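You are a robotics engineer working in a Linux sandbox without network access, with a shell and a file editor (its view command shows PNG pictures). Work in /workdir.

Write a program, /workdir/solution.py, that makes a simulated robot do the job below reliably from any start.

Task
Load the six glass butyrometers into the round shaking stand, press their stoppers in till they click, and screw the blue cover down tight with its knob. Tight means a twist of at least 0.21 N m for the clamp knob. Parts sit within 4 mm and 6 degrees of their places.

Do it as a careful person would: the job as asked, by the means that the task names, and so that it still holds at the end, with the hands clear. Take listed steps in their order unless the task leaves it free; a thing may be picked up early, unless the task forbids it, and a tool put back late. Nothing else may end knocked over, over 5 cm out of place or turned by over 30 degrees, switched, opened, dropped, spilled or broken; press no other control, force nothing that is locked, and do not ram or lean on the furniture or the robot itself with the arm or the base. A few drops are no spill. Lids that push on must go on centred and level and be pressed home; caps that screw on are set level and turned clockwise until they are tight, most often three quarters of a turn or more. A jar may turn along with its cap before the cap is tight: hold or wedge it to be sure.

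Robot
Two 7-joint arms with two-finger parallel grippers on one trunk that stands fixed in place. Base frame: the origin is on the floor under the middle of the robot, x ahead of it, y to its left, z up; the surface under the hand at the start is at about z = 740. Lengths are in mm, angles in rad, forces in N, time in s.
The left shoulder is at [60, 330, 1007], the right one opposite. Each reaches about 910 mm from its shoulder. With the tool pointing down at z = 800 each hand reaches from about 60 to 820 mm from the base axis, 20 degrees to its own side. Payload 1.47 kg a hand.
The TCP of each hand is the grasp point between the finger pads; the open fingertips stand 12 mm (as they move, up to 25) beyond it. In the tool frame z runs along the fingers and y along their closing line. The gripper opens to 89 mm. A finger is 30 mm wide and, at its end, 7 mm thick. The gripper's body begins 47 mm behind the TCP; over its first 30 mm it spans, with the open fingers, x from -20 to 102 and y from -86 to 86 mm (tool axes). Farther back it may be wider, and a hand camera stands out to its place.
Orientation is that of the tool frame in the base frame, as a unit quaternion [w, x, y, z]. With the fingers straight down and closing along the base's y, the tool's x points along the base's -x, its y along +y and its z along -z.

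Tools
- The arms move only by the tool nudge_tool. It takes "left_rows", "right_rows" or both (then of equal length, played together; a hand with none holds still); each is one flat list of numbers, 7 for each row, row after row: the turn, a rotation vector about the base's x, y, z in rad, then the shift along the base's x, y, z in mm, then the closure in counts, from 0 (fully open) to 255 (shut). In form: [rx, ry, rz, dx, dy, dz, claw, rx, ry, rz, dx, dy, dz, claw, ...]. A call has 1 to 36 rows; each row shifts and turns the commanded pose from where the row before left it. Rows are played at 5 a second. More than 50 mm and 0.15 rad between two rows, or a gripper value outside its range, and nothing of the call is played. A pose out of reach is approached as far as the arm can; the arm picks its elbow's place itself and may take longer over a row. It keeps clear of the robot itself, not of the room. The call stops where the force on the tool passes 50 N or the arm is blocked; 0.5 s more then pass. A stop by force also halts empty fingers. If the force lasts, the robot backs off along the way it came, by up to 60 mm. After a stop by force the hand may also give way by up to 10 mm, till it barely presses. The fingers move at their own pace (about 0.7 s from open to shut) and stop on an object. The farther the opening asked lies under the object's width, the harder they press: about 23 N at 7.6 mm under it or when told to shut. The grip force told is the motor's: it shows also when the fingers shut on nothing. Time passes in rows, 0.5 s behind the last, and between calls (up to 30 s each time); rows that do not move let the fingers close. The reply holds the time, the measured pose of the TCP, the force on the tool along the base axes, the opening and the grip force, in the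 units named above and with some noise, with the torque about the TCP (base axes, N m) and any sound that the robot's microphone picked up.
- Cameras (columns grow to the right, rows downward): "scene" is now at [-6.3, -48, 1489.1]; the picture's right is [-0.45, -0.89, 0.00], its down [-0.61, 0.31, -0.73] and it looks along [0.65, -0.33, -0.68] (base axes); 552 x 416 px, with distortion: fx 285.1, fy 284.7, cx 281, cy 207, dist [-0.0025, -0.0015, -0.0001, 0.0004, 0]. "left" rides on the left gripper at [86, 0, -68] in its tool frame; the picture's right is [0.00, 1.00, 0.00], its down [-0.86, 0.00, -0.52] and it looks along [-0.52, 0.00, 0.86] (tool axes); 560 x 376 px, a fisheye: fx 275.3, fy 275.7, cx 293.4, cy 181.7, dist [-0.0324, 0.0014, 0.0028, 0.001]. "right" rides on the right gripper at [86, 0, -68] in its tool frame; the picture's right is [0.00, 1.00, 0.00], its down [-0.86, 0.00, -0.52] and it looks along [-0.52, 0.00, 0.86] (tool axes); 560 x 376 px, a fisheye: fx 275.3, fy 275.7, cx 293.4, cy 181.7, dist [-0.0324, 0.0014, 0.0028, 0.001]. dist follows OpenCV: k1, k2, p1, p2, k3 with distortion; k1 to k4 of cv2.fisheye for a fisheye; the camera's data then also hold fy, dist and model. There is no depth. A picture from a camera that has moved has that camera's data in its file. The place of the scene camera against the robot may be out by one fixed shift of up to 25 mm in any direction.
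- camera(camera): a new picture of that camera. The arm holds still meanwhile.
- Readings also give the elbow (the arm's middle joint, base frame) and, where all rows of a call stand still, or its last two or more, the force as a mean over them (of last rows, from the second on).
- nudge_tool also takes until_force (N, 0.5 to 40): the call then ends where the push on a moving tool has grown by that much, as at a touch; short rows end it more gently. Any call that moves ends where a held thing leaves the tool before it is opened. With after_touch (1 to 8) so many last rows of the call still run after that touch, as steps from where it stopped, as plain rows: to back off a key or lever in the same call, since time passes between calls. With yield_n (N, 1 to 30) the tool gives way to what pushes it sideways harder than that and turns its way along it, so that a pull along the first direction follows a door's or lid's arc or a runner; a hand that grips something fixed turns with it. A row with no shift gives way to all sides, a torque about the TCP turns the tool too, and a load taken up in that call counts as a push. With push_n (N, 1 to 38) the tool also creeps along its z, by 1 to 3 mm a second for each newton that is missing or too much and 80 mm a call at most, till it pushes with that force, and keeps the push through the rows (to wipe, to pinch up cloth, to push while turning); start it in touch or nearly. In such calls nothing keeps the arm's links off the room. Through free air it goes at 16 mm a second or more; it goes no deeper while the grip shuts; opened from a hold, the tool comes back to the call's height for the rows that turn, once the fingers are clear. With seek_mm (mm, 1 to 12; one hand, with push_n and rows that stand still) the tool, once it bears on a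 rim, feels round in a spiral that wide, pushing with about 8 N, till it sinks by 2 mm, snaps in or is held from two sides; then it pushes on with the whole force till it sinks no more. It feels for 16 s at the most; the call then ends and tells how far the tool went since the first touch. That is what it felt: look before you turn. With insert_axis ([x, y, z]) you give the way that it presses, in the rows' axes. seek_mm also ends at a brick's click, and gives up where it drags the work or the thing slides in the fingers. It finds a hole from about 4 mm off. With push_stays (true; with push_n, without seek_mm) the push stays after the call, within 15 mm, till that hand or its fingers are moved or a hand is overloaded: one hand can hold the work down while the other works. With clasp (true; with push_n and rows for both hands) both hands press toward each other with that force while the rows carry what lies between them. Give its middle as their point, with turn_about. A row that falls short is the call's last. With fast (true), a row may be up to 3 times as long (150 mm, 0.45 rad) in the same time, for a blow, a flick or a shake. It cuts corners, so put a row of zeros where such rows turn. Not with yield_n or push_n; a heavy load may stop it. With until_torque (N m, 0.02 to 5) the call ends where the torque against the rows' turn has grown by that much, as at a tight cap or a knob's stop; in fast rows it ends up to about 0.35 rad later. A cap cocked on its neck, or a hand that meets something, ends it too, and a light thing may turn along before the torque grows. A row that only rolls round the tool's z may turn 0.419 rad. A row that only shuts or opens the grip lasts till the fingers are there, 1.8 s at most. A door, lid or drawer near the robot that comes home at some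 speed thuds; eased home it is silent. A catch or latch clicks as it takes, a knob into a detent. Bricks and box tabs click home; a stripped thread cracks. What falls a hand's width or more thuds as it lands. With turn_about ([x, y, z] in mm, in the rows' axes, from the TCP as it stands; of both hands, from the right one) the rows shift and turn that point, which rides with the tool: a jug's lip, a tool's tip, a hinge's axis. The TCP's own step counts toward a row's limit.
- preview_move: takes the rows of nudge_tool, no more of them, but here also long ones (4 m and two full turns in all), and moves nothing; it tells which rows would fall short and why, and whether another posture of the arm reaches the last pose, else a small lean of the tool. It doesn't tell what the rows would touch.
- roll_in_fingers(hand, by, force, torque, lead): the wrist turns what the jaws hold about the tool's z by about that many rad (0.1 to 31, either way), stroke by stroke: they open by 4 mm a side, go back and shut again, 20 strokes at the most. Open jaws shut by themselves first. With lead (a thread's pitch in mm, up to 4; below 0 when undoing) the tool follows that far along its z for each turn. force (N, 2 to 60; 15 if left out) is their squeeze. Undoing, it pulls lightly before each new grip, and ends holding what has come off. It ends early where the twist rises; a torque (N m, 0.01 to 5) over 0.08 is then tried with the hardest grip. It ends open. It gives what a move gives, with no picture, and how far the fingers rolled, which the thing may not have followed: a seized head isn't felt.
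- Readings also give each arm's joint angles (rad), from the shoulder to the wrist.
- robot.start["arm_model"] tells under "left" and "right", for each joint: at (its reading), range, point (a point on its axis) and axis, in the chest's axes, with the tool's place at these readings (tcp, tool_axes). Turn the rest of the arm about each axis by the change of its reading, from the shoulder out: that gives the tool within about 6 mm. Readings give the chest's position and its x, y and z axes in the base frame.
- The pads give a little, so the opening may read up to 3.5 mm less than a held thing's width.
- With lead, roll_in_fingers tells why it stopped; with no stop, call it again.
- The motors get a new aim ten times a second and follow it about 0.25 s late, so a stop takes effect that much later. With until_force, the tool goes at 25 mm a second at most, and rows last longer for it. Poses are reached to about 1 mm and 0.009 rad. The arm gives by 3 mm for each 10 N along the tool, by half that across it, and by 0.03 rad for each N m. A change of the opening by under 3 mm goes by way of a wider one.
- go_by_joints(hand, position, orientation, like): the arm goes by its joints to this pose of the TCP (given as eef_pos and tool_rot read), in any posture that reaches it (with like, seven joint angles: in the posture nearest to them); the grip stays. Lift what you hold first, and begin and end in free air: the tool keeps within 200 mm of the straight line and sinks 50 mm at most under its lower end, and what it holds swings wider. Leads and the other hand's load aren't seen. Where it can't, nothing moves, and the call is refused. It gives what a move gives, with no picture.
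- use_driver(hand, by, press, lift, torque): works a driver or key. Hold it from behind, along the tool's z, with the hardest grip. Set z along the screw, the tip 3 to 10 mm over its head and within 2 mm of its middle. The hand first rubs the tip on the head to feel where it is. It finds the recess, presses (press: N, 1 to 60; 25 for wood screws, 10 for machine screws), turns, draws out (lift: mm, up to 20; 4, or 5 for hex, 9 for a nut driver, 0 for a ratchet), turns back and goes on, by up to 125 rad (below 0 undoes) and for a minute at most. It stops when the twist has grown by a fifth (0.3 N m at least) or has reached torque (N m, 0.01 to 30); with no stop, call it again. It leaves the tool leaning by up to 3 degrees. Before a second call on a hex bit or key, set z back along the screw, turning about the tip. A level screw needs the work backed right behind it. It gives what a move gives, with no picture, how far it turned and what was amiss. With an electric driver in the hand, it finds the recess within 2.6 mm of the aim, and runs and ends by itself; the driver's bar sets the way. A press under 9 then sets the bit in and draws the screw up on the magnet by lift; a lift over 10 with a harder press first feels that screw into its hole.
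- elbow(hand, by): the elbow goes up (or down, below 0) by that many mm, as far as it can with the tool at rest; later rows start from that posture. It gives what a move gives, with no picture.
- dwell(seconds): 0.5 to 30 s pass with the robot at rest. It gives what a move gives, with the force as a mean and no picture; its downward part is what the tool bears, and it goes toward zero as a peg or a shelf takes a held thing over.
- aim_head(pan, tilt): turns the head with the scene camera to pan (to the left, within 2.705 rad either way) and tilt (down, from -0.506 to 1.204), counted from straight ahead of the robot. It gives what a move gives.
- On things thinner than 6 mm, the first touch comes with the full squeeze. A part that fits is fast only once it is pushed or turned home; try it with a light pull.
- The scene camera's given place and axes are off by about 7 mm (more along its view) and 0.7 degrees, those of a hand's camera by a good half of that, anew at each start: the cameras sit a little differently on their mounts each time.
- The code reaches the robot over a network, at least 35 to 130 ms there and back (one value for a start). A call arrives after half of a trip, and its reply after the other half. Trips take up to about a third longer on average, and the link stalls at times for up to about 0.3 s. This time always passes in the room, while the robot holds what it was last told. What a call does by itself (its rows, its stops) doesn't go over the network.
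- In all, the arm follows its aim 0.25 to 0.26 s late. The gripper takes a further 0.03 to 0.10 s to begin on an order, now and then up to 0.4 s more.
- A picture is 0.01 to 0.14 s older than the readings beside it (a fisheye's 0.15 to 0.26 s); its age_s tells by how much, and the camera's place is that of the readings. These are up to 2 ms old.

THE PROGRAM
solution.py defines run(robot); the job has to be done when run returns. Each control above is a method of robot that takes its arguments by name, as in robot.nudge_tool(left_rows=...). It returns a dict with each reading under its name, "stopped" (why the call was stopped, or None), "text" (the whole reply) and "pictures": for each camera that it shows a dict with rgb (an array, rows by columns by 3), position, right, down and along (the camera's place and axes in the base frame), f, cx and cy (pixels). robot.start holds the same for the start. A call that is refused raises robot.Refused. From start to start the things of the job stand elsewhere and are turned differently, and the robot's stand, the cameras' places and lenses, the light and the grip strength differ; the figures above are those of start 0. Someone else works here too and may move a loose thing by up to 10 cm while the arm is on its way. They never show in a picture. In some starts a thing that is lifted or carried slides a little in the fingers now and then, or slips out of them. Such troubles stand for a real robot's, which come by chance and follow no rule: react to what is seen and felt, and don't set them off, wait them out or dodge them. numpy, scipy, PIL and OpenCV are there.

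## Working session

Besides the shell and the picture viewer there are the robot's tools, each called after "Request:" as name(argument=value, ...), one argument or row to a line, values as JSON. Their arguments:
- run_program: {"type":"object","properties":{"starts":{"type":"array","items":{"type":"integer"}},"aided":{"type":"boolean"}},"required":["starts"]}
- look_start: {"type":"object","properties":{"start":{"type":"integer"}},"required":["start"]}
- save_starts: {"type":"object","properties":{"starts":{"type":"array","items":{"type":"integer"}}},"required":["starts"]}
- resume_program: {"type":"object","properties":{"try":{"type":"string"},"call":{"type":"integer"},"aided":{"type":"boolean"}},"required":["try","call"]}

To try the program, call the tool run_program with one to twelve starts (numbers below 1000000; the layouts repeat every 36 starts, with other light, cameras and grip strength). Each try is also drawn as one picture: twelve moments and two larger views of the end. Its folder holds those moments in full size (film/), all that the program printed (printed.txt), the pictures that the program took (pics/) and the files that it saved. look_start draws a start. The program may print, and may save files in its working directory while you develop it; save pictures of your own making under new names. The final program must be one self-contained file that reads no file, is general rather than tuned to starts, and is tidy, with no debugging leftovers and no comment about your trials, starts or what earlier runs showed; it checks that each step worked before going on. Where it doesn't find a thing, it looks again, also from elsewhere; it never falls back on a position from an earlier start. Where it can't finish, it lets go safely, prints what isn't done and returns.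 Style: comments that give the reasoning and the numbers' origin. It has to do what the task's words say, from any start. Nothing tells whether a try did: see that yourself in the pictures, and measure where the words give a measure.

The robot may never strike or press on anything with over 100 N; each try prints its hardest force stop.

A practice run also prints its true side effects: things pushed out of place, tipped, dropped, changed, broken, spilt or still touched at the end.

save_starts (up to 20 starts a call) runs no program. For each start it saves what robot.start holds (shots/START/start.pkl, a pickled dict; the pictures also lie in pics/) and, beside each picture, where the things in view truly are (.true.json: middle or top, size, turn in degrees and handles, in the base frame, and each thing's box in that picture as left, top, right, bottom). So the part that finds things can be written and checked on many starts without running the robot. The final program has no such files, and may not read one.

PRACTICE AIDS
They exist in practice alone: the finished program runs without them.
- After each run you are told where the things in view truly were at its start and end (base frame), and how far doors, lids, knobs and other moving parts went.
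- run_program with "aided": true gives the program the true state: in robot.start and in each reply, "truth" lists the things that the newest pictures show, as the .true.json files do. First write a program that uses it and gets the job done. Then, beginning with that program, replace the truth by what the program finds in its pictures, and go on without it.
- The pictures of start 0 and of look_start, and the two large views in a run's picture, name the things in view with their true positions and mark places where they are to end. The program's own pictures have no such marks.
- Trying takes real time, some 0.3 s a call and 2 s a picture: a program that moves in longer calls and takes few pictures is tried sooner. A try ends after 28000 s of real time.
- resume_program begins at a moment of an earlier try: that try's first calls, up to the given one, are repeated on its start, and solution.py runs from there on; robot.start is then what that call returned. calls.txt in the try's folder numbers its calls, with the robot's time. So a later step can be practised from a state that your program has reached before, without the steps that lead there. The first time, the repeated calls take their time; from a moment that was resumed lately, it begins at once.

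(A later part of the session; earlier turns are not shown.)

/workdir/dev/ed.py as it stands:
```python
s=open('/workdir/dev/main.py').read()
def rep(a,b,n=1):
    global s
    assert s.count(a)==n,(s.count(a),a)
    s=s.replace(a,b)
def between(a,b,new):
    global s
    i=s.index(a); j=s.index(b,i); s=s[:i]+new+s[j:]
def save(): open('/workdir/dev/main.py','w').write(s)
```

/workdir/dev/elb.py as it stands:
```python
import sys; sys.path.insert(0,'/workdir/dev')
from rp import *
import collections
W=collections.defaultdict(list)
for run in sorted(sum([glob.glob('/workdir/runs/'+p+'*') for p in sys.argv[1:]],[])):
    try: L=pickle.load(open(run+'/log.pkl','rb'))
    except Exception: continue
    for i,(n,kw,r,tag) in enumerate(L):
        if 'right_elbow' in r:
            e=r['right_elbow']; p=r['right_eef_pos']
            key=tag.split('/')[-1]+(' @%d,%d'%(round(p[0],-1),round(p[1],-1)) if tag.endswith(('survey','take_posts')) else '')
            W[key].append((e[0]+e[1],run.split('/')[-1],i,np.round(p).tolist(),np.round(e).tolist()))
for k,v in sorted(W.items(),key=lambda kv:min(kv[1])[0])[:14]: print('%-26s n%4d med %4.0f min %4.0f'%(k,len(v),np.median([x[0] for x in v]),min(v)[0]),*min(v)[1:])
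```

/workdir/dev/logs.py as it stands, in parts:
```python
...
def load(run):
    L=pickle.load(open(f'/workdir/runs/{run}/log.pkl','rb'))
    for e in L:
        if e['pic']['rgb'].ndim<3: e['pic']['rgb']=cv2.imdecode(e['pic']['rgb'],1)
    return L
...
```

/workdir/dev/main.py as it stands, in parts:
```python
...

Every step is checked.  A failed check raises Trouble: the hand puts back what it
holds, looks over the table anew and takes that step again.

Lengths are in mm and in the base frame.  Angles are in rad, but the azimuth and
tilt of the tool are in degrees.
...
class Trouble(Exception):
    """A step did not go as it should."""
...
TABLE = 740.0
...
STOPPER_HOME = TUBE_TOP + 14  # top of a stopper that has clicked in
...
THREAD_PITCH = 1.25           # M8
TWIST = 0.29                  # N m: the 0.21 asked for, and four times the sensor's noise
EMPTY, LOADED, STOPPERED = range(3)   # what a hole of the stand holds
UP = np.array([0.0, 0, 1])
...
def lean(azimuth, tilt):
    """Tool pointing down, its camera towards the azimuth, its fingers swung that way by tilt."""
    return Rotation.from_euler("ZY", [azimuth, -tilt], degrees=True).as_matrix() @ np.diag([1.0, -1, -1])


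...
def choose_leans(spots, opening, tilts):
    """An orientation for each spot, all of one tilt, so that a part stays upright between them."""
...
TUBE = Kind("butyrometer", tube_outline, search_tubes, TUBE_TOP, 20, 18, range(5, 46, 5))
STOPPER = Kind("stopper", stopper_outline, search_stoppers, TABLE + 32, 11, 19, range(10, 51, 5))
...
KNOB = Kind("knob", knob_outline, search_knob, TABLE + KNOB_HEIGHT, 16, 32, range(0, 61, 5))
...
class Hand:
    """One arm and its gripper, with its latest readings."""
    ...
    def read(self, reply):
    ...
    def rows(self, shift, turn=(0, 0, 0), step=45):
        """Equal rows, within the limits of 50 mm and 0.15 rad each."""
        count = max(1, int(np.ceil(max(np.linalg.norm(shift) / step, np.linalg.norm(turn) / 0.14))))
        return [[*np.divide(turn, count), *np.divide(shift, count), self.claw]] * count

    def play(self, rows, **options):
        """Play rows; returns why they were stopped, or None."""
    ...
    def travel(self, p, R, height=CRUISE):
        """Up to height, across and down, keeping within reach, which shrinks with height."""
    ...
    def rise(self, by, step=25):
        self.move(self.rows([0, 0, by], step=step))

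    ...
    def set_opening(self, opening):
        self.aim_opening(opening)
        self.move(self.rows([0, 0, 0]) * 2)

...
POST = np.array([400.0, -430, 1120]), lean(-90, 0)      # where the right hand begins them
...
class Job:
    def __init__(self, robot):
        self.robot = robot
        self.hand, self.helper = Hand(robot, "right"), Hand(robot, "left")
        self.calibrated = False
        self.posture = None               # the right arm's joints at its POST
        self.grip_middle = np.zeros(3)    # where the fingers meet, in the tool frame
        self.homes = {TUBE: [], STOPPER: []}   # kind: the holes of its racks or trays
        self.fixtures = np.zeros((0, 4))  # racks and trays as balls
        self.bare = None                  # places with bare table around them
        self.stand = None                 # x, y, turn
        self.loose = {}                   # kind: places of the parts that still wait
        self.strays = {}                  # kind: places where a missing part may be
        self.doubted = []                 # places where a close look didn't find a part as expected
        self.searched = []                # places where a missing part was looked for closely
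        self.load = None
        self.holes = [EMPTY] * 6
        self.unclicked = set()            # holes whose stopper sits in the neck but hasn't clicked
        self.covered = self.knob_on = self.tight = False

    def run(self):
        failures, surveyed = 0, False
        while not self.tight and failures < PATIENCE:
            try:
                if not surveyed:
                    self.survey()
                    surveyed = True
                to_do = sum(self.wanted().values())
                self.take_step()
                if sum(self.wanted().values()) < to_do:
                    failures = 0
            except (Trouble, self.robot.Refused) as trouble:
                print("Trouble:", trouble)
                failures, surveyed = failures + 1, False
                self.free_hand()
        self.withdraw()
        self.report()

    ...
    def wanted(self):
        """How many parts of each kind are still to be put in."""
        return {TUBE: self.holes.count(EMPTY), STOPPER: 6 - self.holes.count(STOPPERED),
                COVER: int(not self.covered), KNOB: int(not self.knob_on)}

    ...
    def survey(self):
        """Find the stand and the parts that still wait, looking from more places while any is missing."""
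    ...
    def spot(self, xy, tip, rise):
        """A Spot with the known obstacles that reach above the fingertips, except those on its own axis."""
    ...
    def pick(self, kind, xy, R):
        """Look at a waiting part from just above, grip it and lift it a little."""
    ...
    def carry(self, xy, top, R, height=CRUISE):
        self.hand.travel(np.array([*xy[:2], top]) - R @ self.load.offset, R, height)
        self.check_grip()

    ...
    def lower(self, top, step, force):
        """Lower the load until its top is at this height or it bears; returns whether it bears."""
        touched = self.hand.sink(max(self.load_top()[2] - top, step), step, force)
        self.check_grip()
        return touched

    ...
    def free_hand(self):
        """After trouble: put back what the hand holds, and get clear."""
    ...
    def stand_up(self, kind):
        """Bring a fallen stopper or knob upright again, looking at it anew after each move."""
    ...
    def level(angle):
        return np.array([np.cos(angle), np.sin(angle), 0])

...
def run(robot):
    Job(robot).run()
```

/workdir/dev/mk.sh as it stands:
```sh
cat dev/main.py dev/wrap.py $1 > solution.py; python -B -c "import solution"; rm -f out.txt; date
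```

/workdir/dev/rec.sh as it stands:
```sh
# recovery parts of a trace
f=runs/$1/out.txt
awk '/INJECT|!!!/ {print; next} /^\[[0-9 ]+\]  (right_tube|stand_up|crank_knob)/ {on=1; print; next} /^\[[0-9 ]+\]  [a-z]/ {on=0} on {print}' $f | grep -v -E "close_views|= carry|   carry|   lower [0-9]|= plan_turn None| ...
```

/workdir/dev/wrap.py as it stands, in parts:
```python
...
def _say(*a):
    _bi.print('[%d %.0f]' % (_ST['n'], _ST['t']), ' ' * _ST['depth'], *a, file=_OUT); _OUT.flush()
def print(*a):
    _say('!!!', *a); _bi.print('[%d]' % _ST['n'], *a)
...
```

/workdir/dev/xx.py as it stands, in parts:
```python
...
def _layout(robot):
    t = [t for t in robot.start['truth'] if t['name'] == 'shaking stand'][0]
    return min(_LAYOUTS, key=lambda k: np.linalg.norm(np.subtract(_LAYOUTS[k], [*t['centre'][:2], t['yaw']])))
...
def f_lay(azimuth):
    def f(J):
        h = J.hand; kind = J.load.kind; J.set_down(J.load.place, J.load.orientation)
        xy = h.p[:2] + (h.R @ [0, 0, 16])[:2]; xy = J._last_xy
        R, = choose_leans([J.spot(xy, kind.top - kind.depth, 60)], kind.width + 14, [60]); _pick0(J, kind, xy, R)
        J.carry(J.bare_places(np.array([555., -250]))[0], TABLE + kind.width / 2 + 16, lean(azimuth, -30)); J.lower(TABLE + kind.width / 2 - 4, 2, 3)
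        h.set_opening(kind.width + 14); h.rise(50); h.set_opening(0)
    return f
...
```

Request:
run_program(
  starts=[15,7,3,11],
  aided=true,
)

```text
start 15: the program ran to its end; ended at 95 s after 65 calls; force stops 0; side effects: fat stand is still touched; fat stopper is still touched; picture: runs/032_start15/film.png
truly, at the start (base frame, mm): shaking stand middle [655.0, -370.0, 865.0], turned -121.0 degrees; butyrometer middle [502.0, -446.0, 841.0], turned -135.0 degrees; butyrometer middle [442.0, -506.0, 841.0], turned -135.0 degrees; butyrometer middle [555.0, -499.0, 841.0], turned -135.0 degrees; butyrometer middle [495.0, -559.0, 841.0], turned -135.0 degrees; butyrometer middle [608.0, -552.0, 841.0], turned -135.0 degrees; butyrometer middle [548.0, -612.0, 841.0], turned -135.0 degrees; stand cover middle [862.0, -269.0, 755.0], turned -144.0 degrees; rubber stopper middle [646.0, -172.0, 759.0], turned -135.0 degrees; rubber stopper middle [688.0, -130.0, 759.0], turned -135.0 degrees; rubber stopper middle [682.0, -209.0, 759.0], turned -135.0 degrees; rubber stopper middle [725.0, -166.0, 759.0], turned -135.0 degrees; rubber stopper middle [719.0, -246.0, 759.0], turned -135.0 degrees; rubber stopper middle [762.0, -203.0, 759.0], turned -135.0 degrees; clamp knob middle [911.0, -149.0, 751.0], turned -157.0 degrees
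truly, at the end (base frame, mm): shaking stand middle [655.0, -370.0, 865.0], turned -121.0 degrees; butyrometer middle [442.0, -506.0, 841.0], turned -135.0 degrees; butyrometer middle [495.0, -559.0, 841.0], turned -135.0 degrees; butyrometer middle [548.0, -612.0, 841.0], turned -135.0 degrees; stand cover middle [862.0, -269.0, 755.0], turned -144.0 degrees; rubber stopper middle [621.0, -240.0, 842.0], turned -137.0 degrees; rubber stopper middle [688.0, -130.0, 759.0], turned -135.0 degrees; rubber stopper middle [682.0, -209.0, 759.0], turned -135.0 degrees; rubber stopper middle [725.0, -166.0, 759.0], turned -135.0 degrees; rubber stopper middle [719.0, -246.0, 759.0], turned -135.0 degrees; rubber stopper middle [762.0, -203.0, 759.0], turned -135.0 degrees; clamp knob middle [911.0, -149.0, 751.0], turned -157.0 degrees; leaflet middle [936.0, -534.0, 873.0], turned -138.0 degrees; pump cap middle [993.0, -4.0, 780.0], turned -135.0 degrees
BUMP)     # things may have been moved since the last look
    ~~~~~~~~~~~^^^^^^^^^^^^^^^^^^^^^^^^^^^^
  File "solution.py", line 787, in follow
    self.move([row for a, b in zip([self.p, *points], points) for row in self.rows(b - a)], **options)
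    ~~~~~~~~~^^^^^^^^^^^^^^^^^^^^^^^^^^^^^^^^^^^^^^^^^^^^^^^^^^^^^^^^^^^^^^^^^^^^^^^^^^^^^^^^^^^^^^^^^
  File "solution.py", line 771, in move
    raise Trouble(stopped)
<run_path>.Trouble: stopped in row 6 (right hand): the force on the tool changed by as much as was asked; the commanded pose now lies on the row's line, as far along as the tool got

start 7: the program ran to its end; ended at 129 s after 75 calls; force stops 0; side effects: fat stand is still touched; picture: runs/032_start7/film.png
truly, at the start (base frame, mm): shaking stand middle [661.0, -418.0, 865.0], turned -109.0 degrees; butyrometer middle [502.0, -446.0, 841.0], turned -135.0 degrees; butyrometer middle [442.0, -506.0, 841.0], turned -135.0 degrees; butyrometer middle [555.0, -499.0, 841.0], turned -135.0 degrees; butyrometer middle [495.0, -559.0, 841.0], turned -135.0 degrees; butyrometer middle [608.0, -552.0, 841.0], turned -135.0 degrees; butyrometer middle [548.0, -612.0, 841.0], turned -135.0 degrees; stand cover middle [900.0, -317.0, 755.0], turned -133.0 degrees; rubber stopper middle [646.0, -172.0, 759.0], turned -135.0 degrees; rubber stopper middle [688.0, -130.0, 759.0], turned -135.0 degrees; rubber stopper middle [682.0, -209.0, 759.0], turned -135.0 degrees; rubber stopper middle [725.0, -166.0, 759.0], turned -135.0 degrees; rubber stopper middle [719.0, -246.0, 759.0], turned -135.0 degrees; rubber stopper middle [762.0, -203.0, 759.0], turned -135.0 degrees; clamp knob middle [756.0, -100.0, 751.0], turned -169.0 degrees
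truly, at the end (base frame, mm): shaking stand middle [661.0, -418.0, 865.0], turned -109.0 degrees; butyrometer middle [502.0, -446.0, 841.0], turned -135.0 degrees; butyrometer middle [442.0, -506.0, 841.0], turned -135.0 degrees; butyrometer middle [555.0, -499.0, 841.0], turned -135.0 degrees; butyrometer middle [495.0, -559.0, 841.0], turned -135.0 degrees; butyrometer middle [608.0, -552.0, 841.0], turned -135.0 degrees; butyrometer middle [548.0, -612.0, 841.0], turned -135.0 degrees; stand cover middle [900.0, -317.0, 755.0], turned -133.0 degrees; rubber stopper middle [618.0, -239.0, 750.0], turned -122.0 degrees; rubber stopper middle [688.0, -130.0, 759.0], turned -135.0 degrees; rubber stopper middle [682.0, -209.0, 759.0], turned -135.0 degrees; rubber stopper middle [725.0, -166.0, 759.0], turned -135.0 degrees; rubber stopper middle [719.0, -246.0, 759.0], turned -135.0 degrees; rubber stopper middle [762.0, -203.0, 759.0], turned -135.0 degrees; clamp knob middle [756.0, -100.0, 751.0], turned -169.0 degrees; leaflet middle [965.0, -545.0, 873.0], turned -133.0 degrees
BUMP)     # things may have been moved since the last look
    ~~~~~~~~~~~^^^^^^^^^^^^^^^^^^^^^^^^^^^^
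  File "solution.py", line 787, in follow
    self.move([row for a, b in zip([self.p, *points], points) for row in self.rows(b - a)], **options)
    ~~~~~~~~~^^^^^^^^^^^^^^^^^^^^^^^^^^^^^^^^^^^^^^^^^^^^^^^^^^^^^^^^^^^^^^^^^^^^^^^^^^^^^^^^^^^^^^^^^
  File "solution.py", line 771, in move
    raise Trouble(stopped)
<run_path>.Trouble: stopped in row 7 (right hand): the force on the tool changed by as much as was asked; the commanded pose now lies on the row's line, as far along as the tool got

start 3: the program ran to its end; ended at 106 s after 66 calls; force stops 0; side effects: fat stand is still touched; fat stopper is still touched; picture: runs/032_start3/film.png
truly, at the start (base frame, mm): shaking stand middle [675.0, -410.0, 865.0], turned -128.0 degrees; butyrometer middle [502.0, -446.0, 841.0], turned -135.0 degrees; butyrometer middle [442.0, -506.0, 841.0], turned -135.0 degrees; butyrometer middle [555.0, -499.0, 841.0], turned -135.0 degrees; butyrometer middle [495.0, -559.0, 841.0], turned -135.0 degrees; butyrometer middle [608.0, -552.0, 841.0], turned -135.0 degrees; butyrometer middle [548.0, -612.0, 841.0], turned -135.0 degrees; stand cover middle [856.0, -282.0, 755.0], turned -158.0 degrees; rubber stopper middle [646.0, -172.0, 759.0], turned -135.0 degrees; rubber stopper middle [688.0, -130.0, 759.0], turned -135.0 degrees; rubber stopper middle [682.0, -209.0, 759.0], turned -135.0 degrees; rubber stopper middle [725.0, -166.0, 759.0], turned -135.0 degrees; rubber stopper middle [719.0, -246.0, 759.0], turned -135.0 degrees; rubber stopper middle [762.0, -203.0, 759.0], turned -135.0 degrees; clamp knob middle [820.0, -113.0, 751.0], turned -148.0 degrees
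truly, at the end (base frame, mm): shaking stand middle [675.0, -410.0, 865.0], turned -128.0 degrees; butyrometer middle [502.0, -446.0, 841.0], turned -135.0 degrees; butyrometer middle [442.0, -506.0, 841.0], turned -135.0 degrees; butyrometer middle [555.0, -499.0, 841.0], turned -135.0 degrees; butyrometer middle [495.0, -559.0, 841.0], turned -135.0 degrees; butyrometer middle [608.0, -552.0, 841.0], turned -135.0 degrees; butyrometer middle [548.0, -612.0, 841.0], turned -135.0 degrees; stand cover middle [856.0, -282.0, 755.0], turned -158.0 degrees; rubber stopper middle [605.0, -216.0, 841.0], turned -152.0 degrees; rubber stopper middle [688.0, -130.0, 759.0], turned -135.0 degrees; rubber stopper middle [682.0, -209.0, 759.0], turned -135.0 degrees; rubber stopper middle [725.0, -166.0, 759.0], turned -135.0 degrees; rubber stopper middle [719.0, -246.0, 759.0], turned -135.0 degrees; rubber stopper middle [762.0, -203.0, 759.0], turned -135.0 degrees; clamp knob middle [820.0, -113.0, 751.0], turned -148.0 degrees; leaflet middle [939.0, -521.0, 873.0], turned -134.0 degrees
BUMP)     # things may have been moved since the last look
    ~~~~~~~~~~~^^^^^^^^^^^^^^^^^^^^^^^^^^^^
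  File "solution.py", line 787, in follow
    self.move([row for a, b in zip([self.p, *points], points) for row in self.rows(b - a)], **options)
    ~~~~~~~~~^^^^^^^^^^^^^^^^^^^^^^^^^^^^^^^^^^^^^^^^^^^^^^^^^^^^^^^^^^^^^^^^^^^^^^^^^^^^^^^^^^^^^^^^^
  File "solution.py", line 771, in move
    raise Trouble(stopped)
<run_path>.Trouble: stopped in row 6 (right hand): the force on the tool changed by as much as was asked; the commanded pose now lies on the row's line, as far along as the tool got

start 11: the program ran to its end; ended at 104 s after 68 calls; force stops 0; side effects: fat stand is still touched; fat knob is still touched; picture: runs/032_start11/film.png
truly, at the start (base frame, mm): shaking stand middle [635.0, -390.0, 865.0], turned -124.0 degrees; butyrometer middle [502.0, -446.0, 841.0], turned -135.0 degrees; butyrometer middle [442.0, -506.0, 841.0], turned -135.0 degrees; butyrometer middle [555.0, -499.0, 841.0], turned -135.0 degrees; butyrometer middle [495.0, -559.0, 841.0], turned -135.0 degrees; butyrometer middle [608.0, -552.0, 841.0], turned -135.0 degrees; butyrometer middle [548.0, -612.0, 841.0], turned -135.0 degrees; stand cover middle [803.0, -306.0, 755.0], turned -134.0 degrees; rubber stopper middle [646.0, -172.0, 759.0], turned -135.0 degrees; rubber stopper middle [688.0, -130.0, 759.0], turned -135.0 degrees; rubber stopper middle [682.0, -209.0, 759.0], turned -135.0 degrees; rubber stopper middle [725.0, -166.0, 759.0], turned -135.0 degrees; rubber stopper middle [719.0, -246.0, 759.0], turned -135.0 degrees; rubber stopper middle [762.0, -203.0, 759.0], turned -135.0 degrees; clamp knob middle [813.0, -143.0, 751.0], turned -130.0 degrees
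truly, at the end (base frame, mm): shaking stand middle [635.0, -390.0, 865.0], turned -124.0 degrees; butyrometer middle [502.0, -446.0, 841.0], turned -135.0 degrees; butyrometer middle [442.0, -506.0, 841.0], turned -135.0 degrees; butyrometer middle [555.0, -499.0, 841.0], turned -135.0 degrees; butyrometer middle [495.0, -559.0, 841.0], turned -135.0 degrees; butyrometer middle [608.0, -552.0, 841.0], turned -135.0 degrees; butyrometer middle [548.0, -612.0, 841.0], turned -135.0 degrees; stand cover middle [803.0, -306.0, 755.0], turned -134.0 degrees; rubber stopper middle [646.0, -172.0, 759.0], turned -135.0 degrees; rubber stopper middle [688.0, -130.0, 759.0], turned -135.0 degrees; rubber stopper middle [682.0, -209.0, 759.0], turned -135.0 degrees; rubber stopper middle [725.0, -166.0, 759.0], turned -135.0 degrees; rubber stopper middle [719.0, -246.0, 759.0], turned -135.0 degrees; rubber stopper middle [762.0, -203.0, 759.0], turned -135.0 degrees; clamp knob middle [614.0, -244.0, 829.0], turned -135.0 degrees; leaflet middle [997.0, -461.0, 873.0], turned -126.0 degrees
BUMP)     # things may have been moved since the last look
    ~~~~~~~~~~~^^^^^^^^^^^^^^^^^^^^^^^^^^^^
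  File "solution.py", line 787, in follow
    self.move([row for a, b in zip([self.p, *points], points) for row in self.rows(b - a)], **options)
    ~~~~~~~~~^^^^^^^^^^^^^^^^^^^^^^^^^^^^^^^^^^^^^^^^^^^^^^^^^^^^^^^^^^^^^^^^^^^^^^^^^^^^^^^^^^^^^^^^^
  File "solution.py", line 771, in move
    raise Trouble(stopped)
<run_path>.Trouble: stopped in row 5 (right hand): the force on the tool changed by as much as was asked; the commanded pose now lies on the row's line, as far along as the tool got
```

```bash
cd /workdir && cat > dev/x7.py <<'E'

def _run(robot):
    k = _layout(robot); J = Job(robot); J.survey(); h = J.hand
    kind, az = {14: (STOPPER, -45), 25: (STOPPER, -55), 22: (KNOB, -50)}[k]
    u = np.array([1, -1]) / 2 ** .5; v = np.array([1, 1]) / 2 ** .5
    xy = min(J.loose[kind], key=lambda p: p[0])
    R, = choose_leans([J.spot(xy, kind.top - kind.depth, 60)], kind.width + 14, [60]); J.pick(kind, xy, R)
    wall = np.array([682., -209]) - 15 * v - 52 * u
    at = wall - (kind.width / 2 + 42) * v
    J.carry(at, TABLE + kind.width / 2 + 16, lean(az, -30)); J.lower(TABLE + kind.width / 2 - 4, 2, 3)
    h.set_opening(kind.width + 14); h.rise(60); J.load = None; h.set_opening(0)
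    mid = at + 9 * Job.level(np.radians(az))[:2]
    h.travel(np.array([*(mid - (kind.width / 2 + 24) * v), TABLE + 29]), lean(45, 0))
    h.play(h.rows([*(52 * v), 0], step=2), until_force=3); h.play(h.rows([*(-8 * v), 0])); h.rise(60)
    _say('INJECT laid')
    for _ in range(3):
        try:
            J.survey()
            if len(J.loose[kind]) == J.wanted()[kind]: break
            J.stand_up(kind)
        except Trouble as e:
            print('Trouble', e); J.free_hand()
E
cat dev/inject.py dev/x7.py > dev/xx.py; sh dev/mk.sh dev/xx.py
```

```text
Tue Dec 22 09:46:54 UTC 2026
```

Request:
run_program(
  starts=[14,25,22],
  aided=true,
)

```text
start 14: the program ran to its end; ended at 613 s after 332 calls; force stops 0; side effects: none; picture: runs/033_start14/film.png
truly, at the start (base frame, mm): shaking stand middle [711.0, -432.0, 865.0], turned -143.0 degrees; butyrometer middle [502.0, -445.0, 841.0], turned -135.0 degrees; butyrometer middle [442.0, -506.0, 841.0], turned -135.0 degrees; butyrometer middle [555.0, -499.0, 841.0], turned -135.0 degrees; butyrometer middle [495.0, -559.0, 841.0], turned -135.0 degrees; butyrometer middle [608.0, -552.0, 841.0], turned -135.0 degrees; butyrometer middle [548.0, -612.0, 841.0], turned -135.0 degrees; stand cover middle [861.0, -284.0, 755.0], turned -149.0 degrees; rubber stopper middle [646.0, -172.0, 759.0], turned -135.0 degrees; rubber stopper middle [688.0, -129.0, 759.0], turned -135.0 degrees; rubber stopper middle [682.0, -209.0, 759.0], turned -135.0 degrees; rubber stopper middle [725.0, -166.0, 759.0], turned -135.0 degrees; rubber stopper middle [719.0, -245.0, 759.0], turned -135.0 degrees; rubber stopper middle [762.0, -203.0, 759.0], turned -135.0 degrees; clamp knob middle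 [801.0, -99.0, 751.0], turned -136.0 degrees
truly, at the end (base frame, mm): shaking stand middle [711.0, -432.0, 865.0], turned -143.0 degrees; butyrometer middle [502.0, -445.0, 841.0], turned -135.0 degrees; butyrometer middle [442.0, -506.0, 841.0], turned -135.0 degrees; butyrometer middle [555.0, -499.0, 841.0], turned -135.0 degrees; butyrometer middle [495.0, -559.0, 841.0], turned -135.0 degrees; butyrometer middle [608.0, -552.0, 841.0], turned -135.0 degrees; butyrometer middle [548.0, -612.0, 841.0], turned -135.0 degrees; stand cover middle [861.0, -284.0, 755.0], turned -149.0 degrees; rubber stopper middle [646.0, -171.0, 759.0], turned -37.0 degrees; rubber stopper middle [688.0, -129.0, 759.0], turned -135.0 degrees; rubber stopper middle [682.0, -209.0, 759.0], turned -135.0 degrees; rubber stopper middle [725.0, -166.0, 759.0], turned -135.0 degrees; rubber stopper middle [719.0, -245.0, 759.0], turned -135.0 degrees; rubber stopper middle [762.0, -203.0, 759.0], turned -135.0 degrees; clamp knob middle [801.0, -99.0, 751.0], turned -136.0 degrees

start 25: the program ran to its end; ended at 603 s after 302 calls; force stops 0; side effects: none; picture: runs/033_start25/film.png
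truly, at the start (base frame, mm): shaking stand middle [713.0, -417.0, 865.0], turned -127.0 degrees; butyrometer middle [502.0, -446.0, 841.0], turned -135.0 degrees; butyrometer middle [442.0, -506.0, 841.0], turned -135.0 degrees; butyrometer middle [555.0, -499.0, 841.0], turned -135.0 degrees; butyrometer middle [495.0, -559.0, 841.0], turned -135.0 degrees; butyrometer middle [608.0, -552.0, 841.0], turned -135.0 degrees; butyrometer middle [548.0, -612.0, 841.0], turned -135.0 degrees; stand cover middle [842.0, -275.0, 755.0], turned -135.0 degrees; rubber stopper middle [646.0, -172.0, 759.0], turned -135.0 degrees; rubber stopper middle [688.0, -130.0, 759.0], turned -135.0 degrees; rubber stopper middle [682.0, -209.0, 759.0], turned -135.0 degrees; rubber stopper middle [725.0, -166.0, 759.0], turned -135.0 degrees; rubber stopper middle [762.0, -203.0, 759.0], turned -135.0 degrees; clamp knob middle [849.0, -100.0, 751.0], turned -162.0 degrees
truly, at the end (base frame, mm): shaking stand middle [713.0, -417.0, 865.0], turned -127.0 degrees; butyrometer middle [502.0, -446.0, 841.0], turned -135.0 degrees; butyrometer middle [442.0, -506.0, 841.0], turned -135.0 degrees; butyrometer middle [555.0, -499.0, 841.0], turned -135.0 degrees; butyrometer middle [495.0, -559.0, 841.0], turned -135.0 degrees; butyrometer middle [608.0, -552.0, 841.0], turned -135.0 degrees; butyrometer middle [548.0, -612.0, 841.0], turned -135.0 degrees; stand cover middle [842.0, -275.0, 755.0], turned -135.0 degrees; rubber stopper middle [645.0, -172.0, 759.0], turned -20.0 degrees; rubber stopper middle [688.0, -130.0, 759.0], turned -135.0 degrees; rubber stopper middle [682.0, -209.0, 759.0], turned -135.0 degrees; rubber stopper middle [725.0, -166.0, 759.0], turned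 -135.0 degrees; rubber stopper middle [719.0, -246.0, 759.0], turned -135.0 degrees; rubber stopper middle [762.0, -203.0, 759.0], turned -135.0 degrees; clamp knob middle [849.0, -100.0, 751.0], turned -162.0 degrees

start 22: the program ran to its end; ended at 593 s after 311 calls; force stops 0; side effects: none; picture: runs/033_start22/film.png
truly, at the start (base frame, mm): shaking stand middle [707.0, -418.0, 865.0], turned -130.0 degrees; butyrometer middle [502.0, -446.0, 841.0], turned -135.0 degrees; butyrometer middle [442.0, -506.0, 841.0], turned -135.0 degrees; butyrometer middle [555.0, -499.0, 841.0], turned -135.0 degrees; butyrometer middle [495.0, -559.0, 841.0], turned -135.0 degrees; butyrometer middle [608.0, -552.0, 841.0], turned -135.0 degrees; butyrometer middle [548.0, -612.0, 841.0], turned -135.0 degrees; stand cover middle [828.0, -280.0, 755.0], turned -133.0 degrees; rubber stopper middle [646.0, -172.0, 759.0], turned -135.0 degrees; rubber stopper middle [688.0, -130.0, 759.0], turned -135.0 degrees; rubber stopper middle [682.0, -209.0, 759.0], turned -135.0 degrees; rubber stopper middle [725.0, -166.0, 759.0], turned -135.0 degrees; rubber stopper middle [719.0, -246.0, 759.0], turned -135.0 degrees; rubber stopper middle [762.0, -203.0, 759.0], turned -135.0 degrees; clamp knob middle [855.0, -124.0, 751.0], turned -103.0 degrees
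truly, at the end (base frame, mm): shaking stand middle [707.0, -418.0, 865.0], turned -130.0 degrees; butyrometer middle [502.0, -446.0, 841.0], turned -135.0 degrees; butyrometer middle [442.0, -506.0, 841.0], turned -135.0 degrees; butyrometer middle [555.0, -499.0, 841.0], turned -135.0 degrees; butyrometer middle [495.0, -559.0, 841.0], turned -135.0 degrees; butyrometer middle [608.0, -552.0, 841.0], turned -135.0 degrees; butyrometer middle [548.0, -612.0, 841.0], turned -135.0 degrees; stand cover middle [828.0, -280.0, 755.0], turned -133.0 degrees; rubber stopper middle [646.0, -172.0, 759.0], turned -135.0 degrees; rubber stopper middle [688.0, -130.0, 759.0], turned -135.0 degrees; rubber stopper middle [682.0, -209.0, 759.0], turned -135.0 degrees; rubber stopper middle [725.0, -166.0, 759.0], turned -135.0 degrees; rubber stopper middle [719.0, -246.0, 759.0], turned -135.0 degrees; rubber stopper middle [762.0, -203.0, 759.0], turned -135.0 degrees; clamp knob middle [548.0, -221.0, 751.0], turned 172.0 degrees
```

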